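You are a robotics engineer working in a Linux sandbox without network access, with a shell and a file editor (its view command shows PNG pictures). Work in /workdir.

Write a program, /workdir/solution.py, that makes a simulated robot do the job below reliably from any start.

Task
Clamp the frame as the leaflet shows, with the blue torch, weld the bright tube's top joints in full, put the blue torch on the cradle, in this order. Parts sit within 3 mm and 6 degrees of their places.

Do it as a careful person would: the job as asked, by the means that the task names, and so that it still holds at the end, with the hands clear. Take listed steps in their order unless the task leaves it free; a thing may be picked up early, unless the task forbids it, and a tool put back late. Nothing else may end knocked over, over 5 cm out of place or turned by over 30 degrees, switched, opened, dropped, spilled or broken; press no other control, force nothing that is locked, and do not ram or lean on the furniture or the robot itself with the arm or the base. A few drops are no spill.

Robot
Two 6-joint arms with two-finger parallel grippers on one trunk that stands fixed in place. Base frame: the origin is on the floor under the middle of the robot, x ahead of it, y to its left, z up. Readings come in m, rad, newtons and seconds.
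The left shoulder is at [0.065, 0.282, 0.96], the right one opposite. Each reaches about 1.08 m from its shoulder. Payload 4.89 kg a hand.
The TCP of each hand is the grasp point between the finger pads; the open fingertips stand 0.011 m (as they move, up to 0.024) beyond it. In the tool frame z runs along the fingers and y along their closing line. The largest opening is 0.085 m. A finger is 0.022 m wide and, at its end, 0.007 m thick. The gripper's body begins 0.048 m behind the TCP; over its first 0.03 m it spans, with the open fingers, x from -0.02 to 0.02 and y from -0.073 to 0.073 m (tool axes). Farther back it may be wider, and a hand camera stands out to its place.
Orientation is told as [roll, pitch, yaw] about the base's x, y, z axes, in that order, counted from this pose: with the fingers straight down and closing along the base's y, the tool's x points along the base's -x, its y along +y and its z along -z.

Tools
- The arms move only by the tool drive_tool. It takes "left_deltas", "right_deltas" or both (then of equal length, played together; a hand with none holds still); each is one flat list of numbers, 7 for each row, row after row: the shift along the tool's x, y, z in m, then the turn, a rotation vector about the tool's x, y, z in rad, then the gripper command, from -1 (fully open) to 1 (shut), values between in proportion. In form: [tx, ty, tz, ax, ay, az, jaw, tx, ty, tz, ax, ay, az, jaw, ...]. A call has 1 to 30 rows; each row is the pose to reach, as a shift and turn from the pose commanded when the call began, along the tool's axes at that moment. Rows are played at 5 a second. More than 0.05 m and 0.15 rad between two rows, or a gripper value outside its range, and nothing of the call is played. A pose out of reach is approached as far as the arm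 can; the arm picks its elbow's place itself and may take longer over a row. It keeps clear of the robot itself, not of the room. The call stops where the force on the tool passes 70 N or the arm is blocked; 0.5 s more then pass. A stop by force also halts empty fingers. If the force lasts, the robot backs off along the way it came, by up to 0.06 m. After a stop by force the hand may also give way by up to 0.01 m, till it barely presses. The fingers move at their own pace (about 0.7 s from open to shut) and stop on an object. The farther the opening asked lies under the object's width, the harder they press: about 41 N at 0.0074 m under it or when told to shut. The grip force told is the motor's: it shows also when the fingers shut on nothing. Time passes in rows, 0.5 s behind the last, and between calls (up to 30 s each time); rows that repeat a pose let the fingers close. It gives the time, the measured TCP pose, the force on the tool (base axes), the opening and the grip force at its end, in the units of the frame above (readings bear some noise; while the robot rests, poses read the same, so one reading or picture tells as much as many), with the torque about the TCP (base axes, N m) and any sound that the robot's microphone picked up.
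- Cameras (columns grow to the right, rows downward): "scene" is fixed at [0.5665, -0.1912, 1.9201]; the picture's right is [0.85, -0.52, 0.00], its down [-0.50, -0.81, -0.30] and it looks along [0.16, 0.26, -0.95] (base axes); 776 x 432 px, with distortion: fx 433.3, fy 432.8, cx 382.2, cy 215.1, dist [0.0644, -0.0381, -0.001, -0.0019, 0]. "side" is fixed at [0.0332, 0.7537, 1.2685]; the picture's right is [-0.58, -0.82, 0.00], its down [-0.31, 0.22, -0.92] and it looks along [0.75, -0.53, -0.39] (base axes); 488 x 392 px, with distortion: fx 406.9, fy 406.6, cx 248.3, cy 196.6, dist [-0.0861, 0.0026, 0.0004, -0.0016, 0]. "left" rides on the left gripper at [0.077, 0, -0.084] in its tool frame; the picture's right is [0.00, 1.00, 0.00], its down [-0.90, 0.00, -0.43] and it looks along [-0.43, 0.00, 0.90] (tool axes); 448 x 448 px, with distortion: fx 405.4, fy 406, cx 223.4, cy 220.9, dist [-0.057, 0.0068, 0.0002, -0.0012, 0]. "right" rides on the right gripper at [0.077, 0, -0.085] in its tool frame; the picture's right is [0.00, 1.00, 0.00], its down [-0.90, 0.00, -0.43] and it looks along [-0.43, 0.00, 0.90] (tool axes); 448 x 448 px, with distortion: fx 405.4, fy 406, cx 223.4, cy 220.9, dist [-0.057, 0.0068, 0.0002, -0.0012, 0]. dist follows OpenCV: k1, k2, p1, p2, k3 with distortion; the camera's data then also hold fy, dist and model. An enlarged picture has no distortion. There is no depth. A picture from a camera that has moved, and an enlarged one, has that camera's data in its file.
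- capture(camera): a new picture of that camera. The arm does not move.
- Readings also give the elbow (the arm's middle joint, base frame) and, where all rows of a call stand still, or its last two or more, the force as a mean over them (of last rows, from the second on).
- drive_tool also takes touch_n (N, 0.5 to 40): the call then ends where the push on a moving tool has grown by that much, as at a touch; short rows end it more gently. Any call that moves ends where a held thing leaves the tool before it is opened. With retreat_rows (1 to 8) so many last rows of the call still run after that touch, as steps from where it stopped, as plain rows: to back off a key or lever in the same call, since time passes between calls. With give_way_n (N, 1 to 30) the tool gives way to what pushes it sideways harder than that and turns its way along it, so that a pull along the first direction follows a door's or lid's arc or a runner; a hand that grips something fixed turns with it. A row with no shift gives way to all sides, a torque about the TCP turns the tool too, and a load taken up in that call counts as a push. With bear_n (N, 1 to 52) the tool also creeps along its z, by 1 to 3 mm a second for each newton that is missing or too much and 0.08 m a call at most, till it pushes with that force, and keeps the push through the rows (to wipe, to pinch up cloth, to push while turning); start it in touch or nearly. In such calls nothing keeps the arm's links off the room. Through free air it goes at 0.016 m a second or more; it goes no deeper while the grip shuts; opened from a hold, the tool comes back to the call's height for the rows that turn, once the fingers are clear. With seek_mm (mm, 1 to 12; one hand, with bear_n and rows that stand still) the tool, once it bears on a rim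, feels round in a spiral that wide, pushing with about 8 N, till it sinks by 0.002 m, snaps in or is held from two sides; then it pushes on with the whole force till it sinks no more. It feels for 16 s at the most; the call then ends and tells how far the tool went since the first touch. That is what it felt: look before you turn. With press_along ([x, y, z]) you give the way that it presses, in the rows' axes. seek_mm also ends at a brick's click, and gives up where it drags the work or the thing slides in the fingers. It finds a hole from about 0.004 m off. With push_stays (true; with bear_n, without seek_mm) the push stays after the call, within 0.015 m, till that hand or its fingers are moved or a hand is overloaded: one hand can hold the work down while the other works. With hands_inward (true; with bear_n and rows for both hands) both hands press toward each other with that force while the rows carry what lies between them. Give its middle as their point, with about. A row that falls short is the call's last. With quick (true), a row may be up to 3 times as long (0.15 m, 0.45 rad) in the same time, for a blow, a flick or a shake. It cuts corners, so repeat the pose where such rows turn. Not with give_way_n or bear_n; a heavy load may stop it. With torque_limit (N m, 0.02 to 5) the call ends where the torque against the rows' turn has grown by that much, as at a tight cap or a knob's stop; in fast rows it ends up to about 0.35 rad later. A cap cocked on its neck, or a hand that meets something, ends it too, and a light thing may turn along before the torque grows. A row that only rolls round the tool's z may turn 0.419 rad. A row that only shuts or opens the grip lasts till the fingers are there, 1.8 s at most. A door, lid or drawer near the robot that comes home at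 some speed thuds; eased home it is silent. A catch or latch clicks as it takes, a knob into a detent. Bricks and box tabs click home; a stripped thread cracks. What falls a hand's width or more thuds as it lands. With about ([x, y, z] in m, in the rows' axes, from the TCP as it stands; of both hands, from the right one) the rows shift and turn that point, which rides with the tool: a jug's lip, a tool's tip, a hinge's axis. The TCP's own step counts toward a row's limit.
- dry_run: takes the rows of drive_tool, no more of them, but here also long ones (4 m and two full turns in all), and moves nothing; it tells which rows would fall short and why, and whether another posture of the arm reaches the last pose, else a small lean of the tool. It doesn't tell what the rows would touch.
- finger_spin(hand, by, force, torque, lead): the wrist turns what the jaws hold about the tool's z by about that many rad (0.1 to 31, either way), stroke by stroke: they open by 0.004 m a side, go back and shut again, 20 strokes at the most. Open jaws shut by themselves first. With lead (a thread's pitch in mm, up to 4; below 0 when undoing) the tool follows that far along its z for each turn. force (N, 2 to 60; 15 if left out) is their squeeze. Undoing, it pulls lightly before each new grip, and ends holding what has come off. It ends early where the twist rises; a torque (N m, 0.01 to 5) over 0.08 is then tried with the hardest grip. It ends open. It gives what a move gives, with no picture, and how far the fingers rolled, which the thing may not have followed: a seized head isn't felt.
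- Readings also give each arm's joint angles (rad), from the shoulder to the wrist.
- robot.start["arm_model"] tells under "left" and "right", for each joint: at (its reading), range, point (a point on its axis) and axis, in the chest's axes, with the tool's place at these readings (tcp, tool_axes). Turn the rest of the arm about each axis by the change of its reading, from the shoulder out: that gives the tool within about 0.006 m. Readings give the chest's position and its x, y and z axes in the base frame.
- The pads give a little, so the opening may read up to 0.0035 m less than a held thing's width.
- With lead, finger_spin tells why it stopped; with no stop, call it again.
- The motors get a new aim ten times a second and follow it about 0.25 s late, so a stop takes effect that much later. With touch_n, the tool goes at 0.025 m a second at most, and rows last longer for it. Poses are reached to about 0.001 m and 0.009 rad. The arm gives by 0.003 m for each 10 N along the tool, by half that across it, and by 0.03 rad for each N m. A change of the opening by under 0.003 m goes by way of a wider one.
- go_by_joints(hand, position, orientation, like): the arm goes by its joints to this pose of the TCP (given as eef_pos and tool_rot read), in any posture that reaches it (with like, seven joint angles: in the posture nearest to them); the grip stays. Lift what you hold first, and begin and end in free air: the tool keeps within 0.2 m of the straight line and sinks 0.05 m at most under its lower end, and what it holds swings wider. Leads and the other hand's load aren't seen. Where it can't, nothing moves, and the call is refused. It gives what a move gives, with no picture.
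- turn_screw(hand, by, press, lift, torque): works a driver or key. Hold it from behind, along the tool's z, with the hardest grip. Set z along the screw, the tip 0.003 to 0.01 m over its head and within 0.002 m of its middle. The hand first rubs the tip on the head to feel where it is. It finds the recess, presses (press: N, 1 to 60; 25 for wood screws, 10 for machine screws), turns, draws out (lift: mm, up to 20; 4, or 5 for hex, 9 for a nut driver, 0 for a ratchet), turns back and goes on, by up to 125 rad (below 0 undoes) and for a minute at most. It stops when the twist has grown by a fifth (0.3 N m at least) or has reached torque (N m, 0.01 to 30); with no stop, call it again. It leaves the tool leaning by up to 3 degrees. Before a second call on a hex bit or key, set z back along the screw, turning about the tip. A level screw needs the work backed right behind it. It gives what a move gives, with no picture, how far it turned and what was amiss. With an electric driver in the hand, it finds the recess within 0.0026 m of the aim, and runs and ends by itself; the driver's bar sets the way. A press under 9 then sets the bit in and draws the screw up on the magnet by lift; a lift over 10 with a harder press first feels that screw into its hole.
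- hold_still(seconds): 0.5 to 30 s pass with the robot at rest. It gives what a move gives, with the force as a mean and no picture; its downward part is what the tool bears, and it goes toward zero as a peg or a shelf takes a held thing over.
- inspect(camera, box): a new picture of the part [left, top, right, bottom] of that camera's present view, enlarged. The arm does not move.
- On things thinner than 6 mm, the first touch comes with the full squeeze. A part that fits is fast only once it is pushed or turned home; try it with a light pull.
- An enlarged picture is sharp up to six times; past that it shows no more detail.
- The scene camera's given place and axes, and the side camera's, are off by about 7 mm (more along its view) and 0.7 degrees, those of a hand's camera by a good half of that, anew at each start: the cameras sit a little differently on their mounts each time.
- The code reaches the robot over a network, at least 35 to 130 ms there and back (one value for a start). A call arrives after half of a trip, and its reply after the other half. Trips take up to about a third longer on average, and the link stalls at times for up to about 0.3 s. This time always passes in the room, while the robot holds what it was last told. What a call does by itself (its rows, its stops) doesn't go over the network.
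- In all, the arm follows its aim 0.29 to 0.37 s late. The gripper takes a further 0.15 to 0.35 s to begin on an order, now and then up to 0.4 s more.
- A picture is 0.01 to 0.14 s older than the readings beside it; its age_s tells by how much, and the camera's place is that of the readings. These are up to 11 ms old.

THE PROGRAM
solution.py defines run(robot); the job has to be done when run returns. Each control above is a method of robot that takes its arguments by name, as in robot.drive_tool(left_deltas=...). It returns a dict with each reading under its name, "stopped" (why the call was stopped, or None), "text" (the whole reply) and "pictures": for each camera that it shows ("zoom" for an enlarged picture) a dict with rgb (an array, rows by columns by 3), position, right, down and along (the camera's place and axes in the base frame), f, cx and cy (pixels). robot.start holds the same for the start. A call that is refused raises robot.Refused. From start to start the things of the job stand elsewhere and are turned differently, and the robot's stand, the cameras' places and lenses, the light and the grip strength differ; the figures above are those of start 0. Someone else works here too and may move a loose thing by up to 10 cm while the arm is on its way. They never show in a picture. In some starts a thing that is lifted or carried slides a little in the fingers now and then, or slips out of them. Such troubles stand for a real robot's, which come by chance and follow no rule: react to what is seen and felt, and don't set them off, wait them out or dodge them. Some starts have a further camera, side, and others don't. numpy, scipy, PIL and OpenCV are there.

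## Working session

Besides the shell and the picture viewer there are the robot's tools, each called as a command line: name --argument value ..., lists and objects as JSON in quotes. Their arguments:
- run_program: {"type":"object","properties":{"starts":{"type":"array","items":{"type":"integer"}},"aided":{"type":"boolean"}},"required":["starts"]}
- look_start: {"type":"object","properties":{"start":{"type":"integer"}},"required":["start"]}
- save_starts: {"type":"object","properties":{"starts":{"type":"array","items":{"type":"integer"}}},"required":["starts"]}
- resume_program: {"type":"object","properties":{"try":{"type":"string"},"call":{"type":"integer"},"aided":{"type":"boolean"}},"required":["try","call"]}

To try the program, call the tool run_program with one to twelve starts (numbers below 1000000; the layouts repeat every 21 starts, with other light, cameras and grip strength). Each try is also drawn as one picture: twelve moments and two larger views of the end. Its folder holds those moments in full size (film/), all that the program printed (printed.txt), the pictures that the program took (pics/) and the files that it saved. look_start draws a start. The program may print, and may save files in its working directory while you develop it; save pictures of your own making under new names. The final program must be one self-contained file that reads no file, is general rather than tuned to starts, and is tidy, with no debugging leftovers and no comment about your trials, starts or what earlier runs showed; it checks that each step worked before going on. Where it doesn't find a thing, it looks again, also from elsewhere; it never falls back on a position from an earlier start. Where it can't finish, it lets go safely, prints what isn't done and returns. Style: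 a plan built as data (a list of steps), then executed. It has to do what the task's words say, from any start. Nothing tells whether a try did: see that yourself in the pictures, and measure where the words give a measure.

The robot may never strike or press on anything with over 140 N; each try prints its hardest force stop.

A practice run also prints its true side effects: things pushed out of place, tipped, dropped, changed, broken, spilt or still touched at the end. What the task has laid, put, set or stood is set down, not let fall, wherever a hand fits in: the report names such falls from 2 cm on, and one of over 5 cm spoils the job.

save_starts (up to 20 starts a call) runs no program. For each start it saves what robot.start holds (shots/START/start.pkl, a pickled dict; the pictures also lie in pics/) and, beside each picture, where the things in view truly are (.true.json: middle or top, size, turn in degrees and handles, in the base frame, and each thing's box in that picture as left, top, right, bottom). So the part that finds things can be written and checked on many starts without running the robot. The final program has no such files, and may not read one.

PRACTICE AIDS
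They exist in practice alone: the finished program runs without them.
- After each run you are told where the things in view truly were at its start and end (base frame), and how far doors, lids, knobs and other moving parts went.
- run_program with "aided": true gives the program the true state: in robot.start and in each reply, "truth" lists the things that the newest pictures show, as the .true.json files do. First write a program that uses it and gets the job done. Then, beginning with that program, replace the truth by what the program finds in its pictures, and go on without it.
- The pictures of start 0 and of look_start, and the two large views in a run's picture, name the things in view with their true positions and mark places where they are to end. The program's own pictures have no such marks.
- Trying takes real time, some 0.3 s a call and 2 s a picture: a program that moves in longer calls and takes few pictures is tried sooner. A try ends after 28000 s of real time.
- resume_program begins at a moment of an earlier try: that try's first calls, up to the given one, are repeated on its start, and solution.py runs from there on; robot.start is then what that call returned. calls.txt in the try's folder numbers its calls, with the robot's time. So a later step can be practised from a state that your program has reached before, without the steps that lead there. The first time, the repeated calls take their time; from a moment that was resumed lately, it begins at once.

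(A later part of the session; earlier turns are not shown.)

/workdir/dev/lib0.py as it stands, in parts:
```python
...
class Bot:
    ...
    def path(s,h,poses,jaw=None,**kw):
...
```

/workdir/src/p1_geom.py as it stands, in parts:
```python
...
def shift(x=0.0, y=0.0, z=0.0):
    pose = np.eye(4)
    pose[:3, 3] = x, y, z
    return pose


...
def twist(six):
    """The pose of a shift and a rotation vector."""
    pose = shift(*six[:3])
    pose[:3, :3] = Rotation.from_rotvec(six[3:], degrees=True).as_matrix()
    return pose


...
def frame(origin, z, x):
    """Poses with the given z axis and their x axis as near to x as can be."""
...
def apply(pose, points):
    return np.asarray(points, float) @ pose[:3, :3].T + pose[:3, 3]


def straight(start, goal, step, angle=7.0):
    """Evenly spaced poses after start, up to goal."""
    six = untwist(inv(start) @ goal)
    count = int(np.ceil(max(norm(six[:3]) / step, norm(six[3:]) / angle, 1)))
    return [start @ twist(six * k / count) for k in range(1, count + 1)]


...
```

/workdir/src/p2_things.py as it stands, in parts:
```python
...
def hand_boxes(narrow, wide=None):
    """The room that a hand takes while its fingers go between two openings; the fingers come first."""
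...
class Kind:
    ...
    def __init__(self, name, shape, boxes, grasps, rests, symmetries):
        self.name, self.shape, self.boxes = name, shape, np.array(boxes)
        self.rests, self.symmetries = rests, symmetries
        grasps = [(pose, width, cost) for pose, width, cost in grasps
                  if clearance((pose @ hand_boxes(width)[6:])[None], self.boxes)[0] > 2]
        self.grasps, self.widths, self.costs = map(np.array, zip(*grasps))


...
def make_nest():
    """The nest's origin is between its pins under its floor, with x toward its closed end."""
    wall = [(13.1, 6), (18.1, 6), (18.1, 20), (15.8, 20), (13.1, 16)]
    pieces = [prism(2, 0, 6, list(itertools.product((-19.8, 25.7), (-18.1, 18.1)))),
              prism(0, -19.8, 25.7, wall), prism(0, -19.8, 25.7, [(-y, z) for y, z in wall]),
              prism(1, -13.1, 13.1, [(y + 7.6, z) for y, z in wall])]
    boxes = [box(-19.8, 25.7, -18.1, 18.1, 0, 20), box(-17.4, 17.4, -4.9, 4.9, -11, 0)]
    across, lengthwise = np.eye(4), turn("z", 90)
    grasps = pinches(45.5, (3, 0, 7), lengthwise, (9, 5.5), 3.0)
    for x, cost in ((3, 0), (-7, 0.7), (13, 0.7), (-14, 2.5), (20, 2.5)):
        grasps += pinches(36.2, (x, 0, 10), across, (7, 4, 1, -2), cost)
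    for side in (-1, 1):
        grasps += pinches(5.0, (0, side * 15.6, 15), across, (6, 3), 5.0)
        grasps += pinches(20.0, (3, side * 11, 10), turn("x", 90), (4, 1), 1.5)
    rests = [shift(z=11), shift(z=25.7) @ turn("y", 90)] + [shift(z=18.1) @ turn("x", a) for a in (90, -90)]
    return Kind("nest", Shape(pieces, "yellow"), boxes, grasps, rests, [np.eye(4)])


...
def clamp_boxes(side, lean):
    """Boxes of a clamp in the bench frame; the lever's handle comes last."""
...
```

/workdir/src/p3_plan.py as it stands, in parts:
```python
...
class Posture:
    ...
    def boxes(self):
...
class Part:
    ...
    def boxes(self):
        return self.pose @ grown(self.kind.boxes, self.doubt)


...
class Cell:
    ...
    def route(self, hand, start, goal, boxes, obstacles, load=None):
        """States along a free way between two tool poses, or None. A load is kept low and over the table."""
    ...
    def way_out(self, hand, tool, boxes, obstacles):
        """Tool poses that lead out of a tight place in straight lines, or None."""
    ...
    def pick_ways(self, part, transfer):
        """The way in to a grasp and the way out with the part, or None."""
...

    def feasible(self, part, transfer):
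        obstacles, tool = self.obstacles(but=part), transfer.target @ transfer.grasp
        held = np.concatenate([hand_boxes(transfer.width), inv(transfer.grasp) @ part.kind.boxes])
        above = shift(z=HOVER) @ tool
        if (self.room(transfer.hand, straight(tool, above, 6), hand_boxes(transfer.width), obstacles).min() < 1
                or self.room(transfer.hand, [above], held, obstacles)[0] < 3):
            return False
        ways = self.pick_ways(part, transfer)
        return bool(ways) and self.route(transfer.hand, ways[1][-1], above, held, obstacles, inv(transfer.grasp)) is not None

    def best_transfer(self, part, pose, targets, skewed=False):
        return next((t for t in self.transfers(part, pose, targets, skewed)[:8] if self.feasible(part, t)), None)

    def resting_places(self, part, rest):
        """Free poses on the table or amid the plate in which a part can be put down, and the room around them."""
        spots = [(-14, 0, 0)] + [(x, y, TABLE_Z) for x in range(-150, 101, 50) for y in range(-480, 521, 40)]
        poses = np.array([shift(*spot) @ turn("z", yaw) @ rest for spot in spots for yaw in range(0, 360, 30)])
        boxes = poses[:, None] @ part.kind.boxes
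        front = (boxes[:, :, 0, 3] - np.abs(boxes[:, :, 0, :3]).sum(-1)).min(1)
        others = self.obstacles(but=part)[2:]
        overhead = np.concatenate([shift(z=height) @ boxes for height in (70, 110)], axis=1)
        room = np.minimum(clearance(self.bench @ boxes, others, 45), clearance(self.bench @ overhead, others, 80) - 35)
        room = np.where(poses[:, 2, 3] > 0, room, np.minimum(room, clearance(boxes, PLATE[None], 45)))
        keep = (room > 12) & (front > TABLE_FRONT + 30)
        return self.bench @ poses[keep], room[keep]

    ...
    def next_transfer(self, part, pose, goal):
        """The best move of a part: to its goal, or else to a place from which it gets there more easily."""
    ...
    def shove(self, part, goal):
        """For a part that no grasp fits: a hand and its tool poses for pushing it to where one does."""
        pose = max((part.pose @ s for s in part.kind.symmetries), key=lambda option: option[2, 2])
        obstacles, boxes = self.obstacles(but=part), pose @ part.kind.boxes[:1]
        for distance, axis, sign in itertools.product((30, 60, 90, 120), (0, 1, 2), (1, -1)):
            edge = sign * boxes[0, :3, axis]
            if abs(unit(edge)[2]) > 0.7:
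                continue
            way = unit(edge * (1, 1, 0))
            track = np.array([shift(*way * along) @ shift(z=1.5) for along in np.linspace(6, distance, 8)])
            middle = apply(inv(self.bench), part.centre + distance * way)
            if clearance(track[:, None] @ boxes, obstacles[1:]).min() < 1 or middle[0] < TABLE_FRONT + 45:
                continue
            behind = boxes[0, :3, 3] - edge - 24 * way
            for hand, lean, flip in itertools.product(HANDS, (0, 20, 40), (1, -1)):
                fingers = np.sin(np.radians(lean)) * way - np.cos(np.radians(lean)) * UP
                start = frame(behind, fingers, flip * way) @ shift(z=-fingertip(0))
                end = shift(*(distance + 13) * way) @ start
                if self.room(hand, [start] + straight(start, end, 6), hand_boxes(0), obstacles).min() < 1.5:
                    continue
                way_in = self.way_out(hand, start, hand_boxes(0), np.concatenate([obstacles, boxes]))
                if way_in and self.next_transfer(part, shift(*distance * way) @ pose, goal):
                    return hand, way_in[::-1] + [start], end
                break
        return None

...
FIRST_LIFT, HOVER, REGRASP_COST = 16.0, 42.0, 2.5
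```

```bash
cd /workdir && python3 - <<'E'
s=open('src/p3_plan.py').read()
a=s.index('    def feasible(self'); b=s.index('    def best_transfer')
s=s[:a]+'''    def place_way(self, hand, tool, held, obstacles):
        """The way in to the hover over a place where a held part is to be put, or None."""
        above = shift(z=HOVER) @ tool
        room = self.room(hand, [above], held, obstacles)[0]
        if room < 2:
            return None
        way = [] if room > 15 else self.way_out(hand, above, held, obstacles)
        return None if way is None else way[::-1] + [above]

    def feasible(self, part, transfer):
        hand, obstacles, tool = transfer.hand, self.obstacles(but=part), transfer.target @ transfer.grasp
        held = np.concatenate([hand_boxes(transfer.width), inv(transfer.grasp) @ part.kind.boxes])
        if self.room(hand, straight(tool, shift(z=HOVER) @ tool, 6), hand_boxes(transfer.width), obstacles).min() < 1:
            return False
        way_in = self.place_way(hand, tool, held, obstacles)
        ways = way_in and self.pick_ways(part, transfer)
        return bool(ways) and self.route(hand, ways[1][-1], way_in[0], held, obstacles, inv(transfer.grasp)) is not None

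'''+s[b:]
s=s.replace("pose @ part.kind.boxes[:1]","pose @ part.kind.outer[None]").replace("HANDS, (0, 20, 40), (1, -1))","HANDS, (0, 12, -12, 25, -25, 40), (1, -1))")
s=s.replace('''                if way_in and self.next_transfer(part, shift(*distance * way) @ pose, goal):
                    return hand, way_in[::-1] + [start], end
                break
''','''                if not way_in:
                    continue
                if self.next_transfer(part, shift(*distance * way) @ pose, goal):
                    return hand, way_in[::-1] + [start], end
                break
''')
s=s.replace("boxes = poses[:, None] @ part.kind.boxes\n","boxes = poses[:, None] @ part.kind.outer[None]\n")
open('src/p3_plan.py','w').write(s)
s=open('src/p2_things.py').read()
s=s.replace("boxes = [box(-19.8, 25.7, -18.1, 18.1, 0, 20), box(-17.4, 17.4, -4.9, 4.9, -11, 0)]","""boxes = [box(-19.8, 25.7, -18.1, 18.1, 0, 6), box(20.7, 25.7, -18.1, 18.1, 0, 20), box(-17.4, 17.4, -4.9, 4.9, -11, 0)]
    boxes += [box(-19.8, 25.7, side * 13.1, side * 18.1, 0, 20) for side in (-1, 1)]""")
s=s.replace("across, (6, 3), 5.0)","across, (6.5, 4.5, 2.5), 3.0)")
s=s.replace("        self.rests, self.symmetries = rests, symmetries\n","        self.rests, self.symmetries = rests, symmetries\n        self.outer = box(*np.c_[shape.corners.min(0), shape.corners.max(0)].ravel())\n")
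s=s.replace("(pose @ hand_boxes(width)[6:])[None], self.boxes)[0] > 2]","(pose @ hand_boxes(width + 4))[None], self.boxes)[0] > 1.2]")
open('src/p2_things.py','w').write(s)
E
(timeout 560 python3 -u dev/t_plan.py 4 2 > /tmp/a.txt 2>&1 &  timeout 560 python3 -u dev/t_plan.py 7 8 3 > /tmp/b.txt 2>&1; wait; cat /tmp/a.txt /tmp/b.txt)
```

```text
== start 4
nest [177.  -35.  -10.5] -> [-14.   0.  11.] right STAGE skew 22 cost 6.5 w 36/52 tip [13.3  0.  12. ] lean 24 10 roll 117 134 1.9s
nest [-15.5  -2.6  21. ] -> [75. 75.  0.] left final skew 0 cost 1.1 w 36/52 tip [3.7 0.  6.1] lean 10 10 roll -80 163 0.3s
nest [-217.2 -115.   -13.6] -> [ 75. -75.   0.] right final skew 0 cost 2.2 w 36/52 tip [3.7 0.  6.1] lean 34 10 roll 80 -169 0.5s
nest [-169.   132.    -9.5] -> [-75.  75.   0.] right final skew 0 cost 0.7 w 36/52 tip [2.3 0.  6.1] lean 10 10 roll -63 24 0.3s
nest [-126.  -340.   -10.5] -> [-75. -75.   0.] right final skew 0 cost 0.9 w 36/52 tip [2.3 0.  6.1] lean 10 10 roll 8 -167 0.3s
beam NONE [-14.  192.  -19.5] 4.7
  shove ('left', array([706.8, 142. , 777.1,   0.2,   0. ,  -1. , 167. ]), array([73.,  0.,  0.])) 15.7
beam [193.  251.  -19.5] -> [100.  320.  -19.5] left STAGE skew 22 cost 5.1 w 25/41 tip [ 0.  0. -1.] lean 22 0 roll 81 -91 13.2s
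beam [100.  320.  -19.5] -> [ 0.  75.  18.5] left final skew 0 cost 1.7 w 25/41 tip [-22.   0.  -1.] lean 0 0 roll 90 162 1.9s
tube [-155.   242.   -19.5] -> [25.   0.  18.5] right final skew 0 cost 0.2 w 25/41 tip [ 0.  0. -7.] lean 0 0 roll -153 -74 0.7s
== start 2
nest [ 141.  -153.   -10.5] -> [-150.  240.  -21.] right STAGE skew 0 cost 4.7 w 5/15 tip [-1.2 15.6 12.8] lean 30 30 roll -22 2 2.3s
nest [-152.6  238.5  -11. ] -> [75. 75.  0.] left final skew 0 cost 5.3 w 5/15 tip [  1.2 -15.6  12.8] lean 30 30 roll 152 -17 1.0s
nest [  14.  -260.   -10.5] -> [ -50. -440.  -21.] right STAGE skew 0 cost 0.2 w 36/52 tip [3. 0. 3.] lean 0 0 roll 8 75 4.1s
nest [ -50.  -437.1  -11. ] -> [ 75. -75.   0.] right final skew 0 cost 1.8 w 36/52 tip [-6.3  0.   6.1] lean 10 10 roll 71 -170 0.3s
nest [-215.2   68.   -13.6] -> [-75.  75.   0.] right final skew 0 cost 1.6 w 36/52 tip [2.3 0.  6.1] lean 35 10 roll -80 23 0.3s
nest [ -76.  -296.   -10.5] -> [-75. -75.   0.] right final skew 0 cost 2.3 w 36/52 tip [12.7  0.   9.1] lean 20 20 roll -142 13 0.3s
beam [ 17.  297.  -19.5] -> [  0.  -75.   18.5] left final skew 0 cost 4.9 w 25/41 tip [33.3  0.   1.5] lean 40 40 roll 11 -25 1.6s
beam NONE [ 55.  372.  -19.5] 36.6
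  shove ('left', array([950.6, 285.5, 777.7,   0. ,   0. ,  -1. ,  89. ]), array([-0.8, 43. ,  0. ])) 129.9
tube [ 51.  471.  -19.5] -> [-150.   320.   -19.5] left STAGE skew 0 cost 0.2 w 25/41 tip [ 0.  0. -7.] lean 0 0 roll 9 -61 2.2s
tube [-150.   320.   -19.5] -> [25.   0.  18.5] right final skew 0 cost 1.0 w 25/41 tip [ 1.4  0.  -3.8] lean 20 20 roll -24 -80 0.7s
== start 7
nest [-165.   191.    -9.5] -> [75. 75.  0.] left final skew 0 cost 1.1 w 36/52 tip [3.7 0.  6.1] lean 10 10 roll -92 166 0.5s
nest [   1.  -263.   -10.5] -> [ -50. -400.  -21.] right STAGE skew 0 cost 2.7 w 36/52 tip [13.3  0.  12. ] lean 10 10 roll 81 138 3.2s
nest [ -52.6 -401.5  -11. ] -> [ 75. -75.   0.] right final skew 0 cost 1.3 w 36/52 tip [3.7 0.  6.1] lean 10 10 roll -37 -166 0.3s
nest [ -92.  -205.   -10.5] -> [-75.  75.   0.] right final skew 0 cost 4.0 w 5/15 tip [  0.  -15.6   8.5] lean 0 0 roll 26 -153 1.4s
nest [-113.  -297.   -10.5] -> [-75. -75.   0.] right final skew 0 cost 0.9 w 36/52 tip [2.3 0.  6.1] lean 10 10 roll -154 17 0.3s
beam [ -5.  277.  -19.5] -> [-14.    0.   12.5] left STAGE skew 0 cost 1.2 w 25/41 tip [-20.8   0.   -6.9] lean 10 10 roll 112 -21 4.5s
beam [-14.    0.   12.5] -> [  0.  -75.   18.5] right final skew 0 cost 1.6 w 25/41 tip [-12.   0.  -1.] lean 0 0 roll -160 15 0.9s
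beam [ 89.  477.  -19.5] -> [ 0.  75.  18.5] left final skew 0 cost 1.2 w 25/41 tip [12.  0. -1.] lean 0 0 roll -21 -15 0.9s
tube [-148.   319.   -19.5] -> [25.   0.  18.5] left final skew 0 cost 0.2 w 25/41 tip [-12.   0.  -7.] lean 0 0 roll 87 72 0.5s
== start 8
nest [ 50.  261.  -10.5] -> [75. 75.  0.] left final skew 0 cost 0.8 w 36/52 tip [3.7 0.  6.1] lean 10 10 roll 26 169 0.2s
nest [-140.  -311.   -10.5] -> [ 75. -75.   0.] right final skew 0 cost 1.4 w 36/52 tip [3.7 0.  6.1] lean 10 10 roll 35 -163 0.6s
nest [-213.    67.   -10.5] -> [-75.  75.   0.] right final skew 0 cost 0.8 w 36/52 tip [2.3 0.  6.1] lean 10 10 roll -66 30 0.3s
nest [ -56.  -409.   -10.5] -> [-75. -75.   0.] right final skew 0 cost 0.8 w 36/52 tip [2.3 0.  6.1] lean 10 10 roll -93 21 0.3s
beam [-108.   304.   -19.5] -> [  0.  -75.   18.5] right final skew 0 cost 4.9 w 25/41 tip [33.3  0.   1.5] lean 40 40 roll -143 -162 21.6s
beam [ -1.  415.  -19.5] -> [ 0.  75.  18.5] left final skew 0 cost 1.4 w 25/41 tip [-0.3  0.   2. ] lean 10 10 roll 47 -11 1.1s
tube [-92.  202.  -19.5] -> [25.   0.  18.5] left final skew 0 cost 2.0 w 25/34 tip [12.  0. -7.] lean 0 0 roll -5 75 0.8s
== start 3
nest [-198.2  198.   -13.6] -> [75. 75.  0.] left final skew 0 cost 3.2 w 36/52 tip [13.7  0.   6.1] lean 45 10 roll -158 166 1.1s
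nest [   1.  -257.   -10.5] -> [ 75. -75.   0.] right final skew 0 cost 1.4 w 36/52 tip [3.7 0.  6.1] lean 10 10 roll 5 -166 0.3s
nest [-214.2  -73.   -13.6] -> [-75.  75.   0.] right final skew 0 cost 1.7 w 36/52 tip [2.8 0.  9. ] lean 31 10 roll -109 27 0.3s
nest [ -90.  -370.   -10.5] -> [-75. -75.   0.] right final skew 0 cost 0.6 w 36/52 tip [2.3 0.  6.1] lean 10 10 roll -101 -163 0.3s
beam [ 39.  282.  -19.5] -> [-14.    0.   12.5] left STAGE skew 0 cost 0.4 w 25/41 tip [ 0.  0. -7.] lean 0 0 roll -167 -20 3.9s
beam [-14.    0.   12.5] -> [  0.  -75.   18.5] right final skew 0 cost 1.6 w 25/41 tip [-12.   0.  -1.] lean 0 0 roll -160 15 1.0s
beam [ -5.  445.  -19.5] -> [ 0.  75.  18.5] left final skew 0 cost 1.4 w 25/41 tip [-12.   0.  -1.] lean 0 0 roll 81 165 0.7s
tube [-111.   322.   -19.5] -> [25.   0.  18.5] left final skew 0 cost 0.2 w 25/41 tip [12.  0. -7.] lean 0 0 roll -99 -108 0.5s
```

```bash
cd /workdir && cat > dev/dv.py <<'E'
"dev helpers: load modules, draw overlays"
import glob,json,time,sys,pickle
for f in sorted(glob.glob('src/p[0-9]_*.py')): exec(compile(open(f).read(),f,'exec'))
np.set_printoptions(precision=1,suppress=True,linewidth=200)
CUBE=np.array(list(itertools.product((-1,1),repeat=3)),float)
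CE=[(i,j) for i in range(8) for j in range(i) if np.abs(CUBE[i]-CUBE[j]).sum()==2]
def pj(pose,f,c,P):
    q=apply(inv(pose),P); return f*q[...,:2]/q[...,2:]+c,q[...,2]
def draw_boxes(im,pose,f,c,boxes,col=(0,255,0),S=2):
    for b in boxes:
        uv,z=pj(pose,f,c,apply(b,CUBE))
        if z.min()<10: continue
        uv=(uv+.5)*S-.5
        for i,j in CE: cv2.line(im,tuple((uv[i]*16).astype(int).tolist()),tuple((uv[j]*16).astype(int).tolist()),col,1,cv2.LINE_AA,4)
def big(rgb,S=2,g=0.75): return cv2.resize((255*(np.asarray(rgb)[...,::-1]/255.)**g).astype(np.uint8),None,fx=S,fy=S,interpolation=cv2.INTER_CUBIC)
def hcat(ims):
    h=max(i.shape[0] for i in ims); return np.hstack([np.pad(i,((0,h-i.shape[0]),(0,4),(0,0))) for i in ims])
def vcat(ims):
    w=max(i.shape[1] for i in ims); return np.vstack([np.pad(i,((0,4),(0,w-i.shape[1]),(0,0))) for i in ims])
def grid(ims,n): return vcat([hcat(ims[i:i+n]) for i in range(0,len(ims),n)])
HE9={'left':np.array([-0.8,-2.3,-2.3,*np.degrees([0.0033,-0.0013,-0.002])]),'right':np.array([-3.8,-0.3,5.2,*np.degrees([0.006,-0.0050,0.0005])])}
def picpose(c): return frame(np.array(c['position'])*1000,c['along'],c['right'])
def loadpic(path):
    c=json.load(open(path[:-4]+'.json')); c['rgb']=cv2.imread(path)[...,::-1].copy(); return c
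E
cat > dev/t_ov.py <<'E'
exec(open('dev/dv.py').read())
log=pickle.load(open('runs/007_start9/log.pkl','rb'))
bench=shift(845,100,772); ims=[]
for cam,tag,c,l,tr in log:
    print(cam,tag,c['f'],np.array(c['position'])*1000)
    if cam not in HE9: continue
    pose=picpose(c)@twist(HE9[cam]); im=big(c['rgb'])
    draw_boxes(im,pose,c['f'],np.array([c['cx'],c['cy']])-.5,bench@np.concatenate([clamp_boxes(1,62),clamp_boxes(-1,62),FITTINGS,CRADLE_PLACE@CRADLE,CRADLE_PLACE@TORCH_BOXES]))
    ims.append(im)
cv2.imwrite('m1.png',grid(ims[:4],2)); cv2.imwrite('m2.png',grid(ims[4:8],2))
E
python3 dev/t_ov.py
```

```text
scene top 688.2 [ 885.4   -7.6 1932.2]
scene top 1083.8 [ 885.4   -7.6 1932.2]
scene top 1133.8 [ 885.4   -7.6 1932.2]
left clamp 803.9 [466.1 269.6 930.6]
right torch 552.0 [ 517.6 -248.8  946. ]
right torch 1181.0 [ 517.8 -248.9  945.8]
right torch 1184.2 [ 517.7 -249.1  945.8]
right back 391.4 [ 517.7 -249.2  945.8]
right cradle 924.3 [ 844.8 -630.6  930.1]
right torchtop 391.4 [ 911.6 -184.9 1113.4]
```

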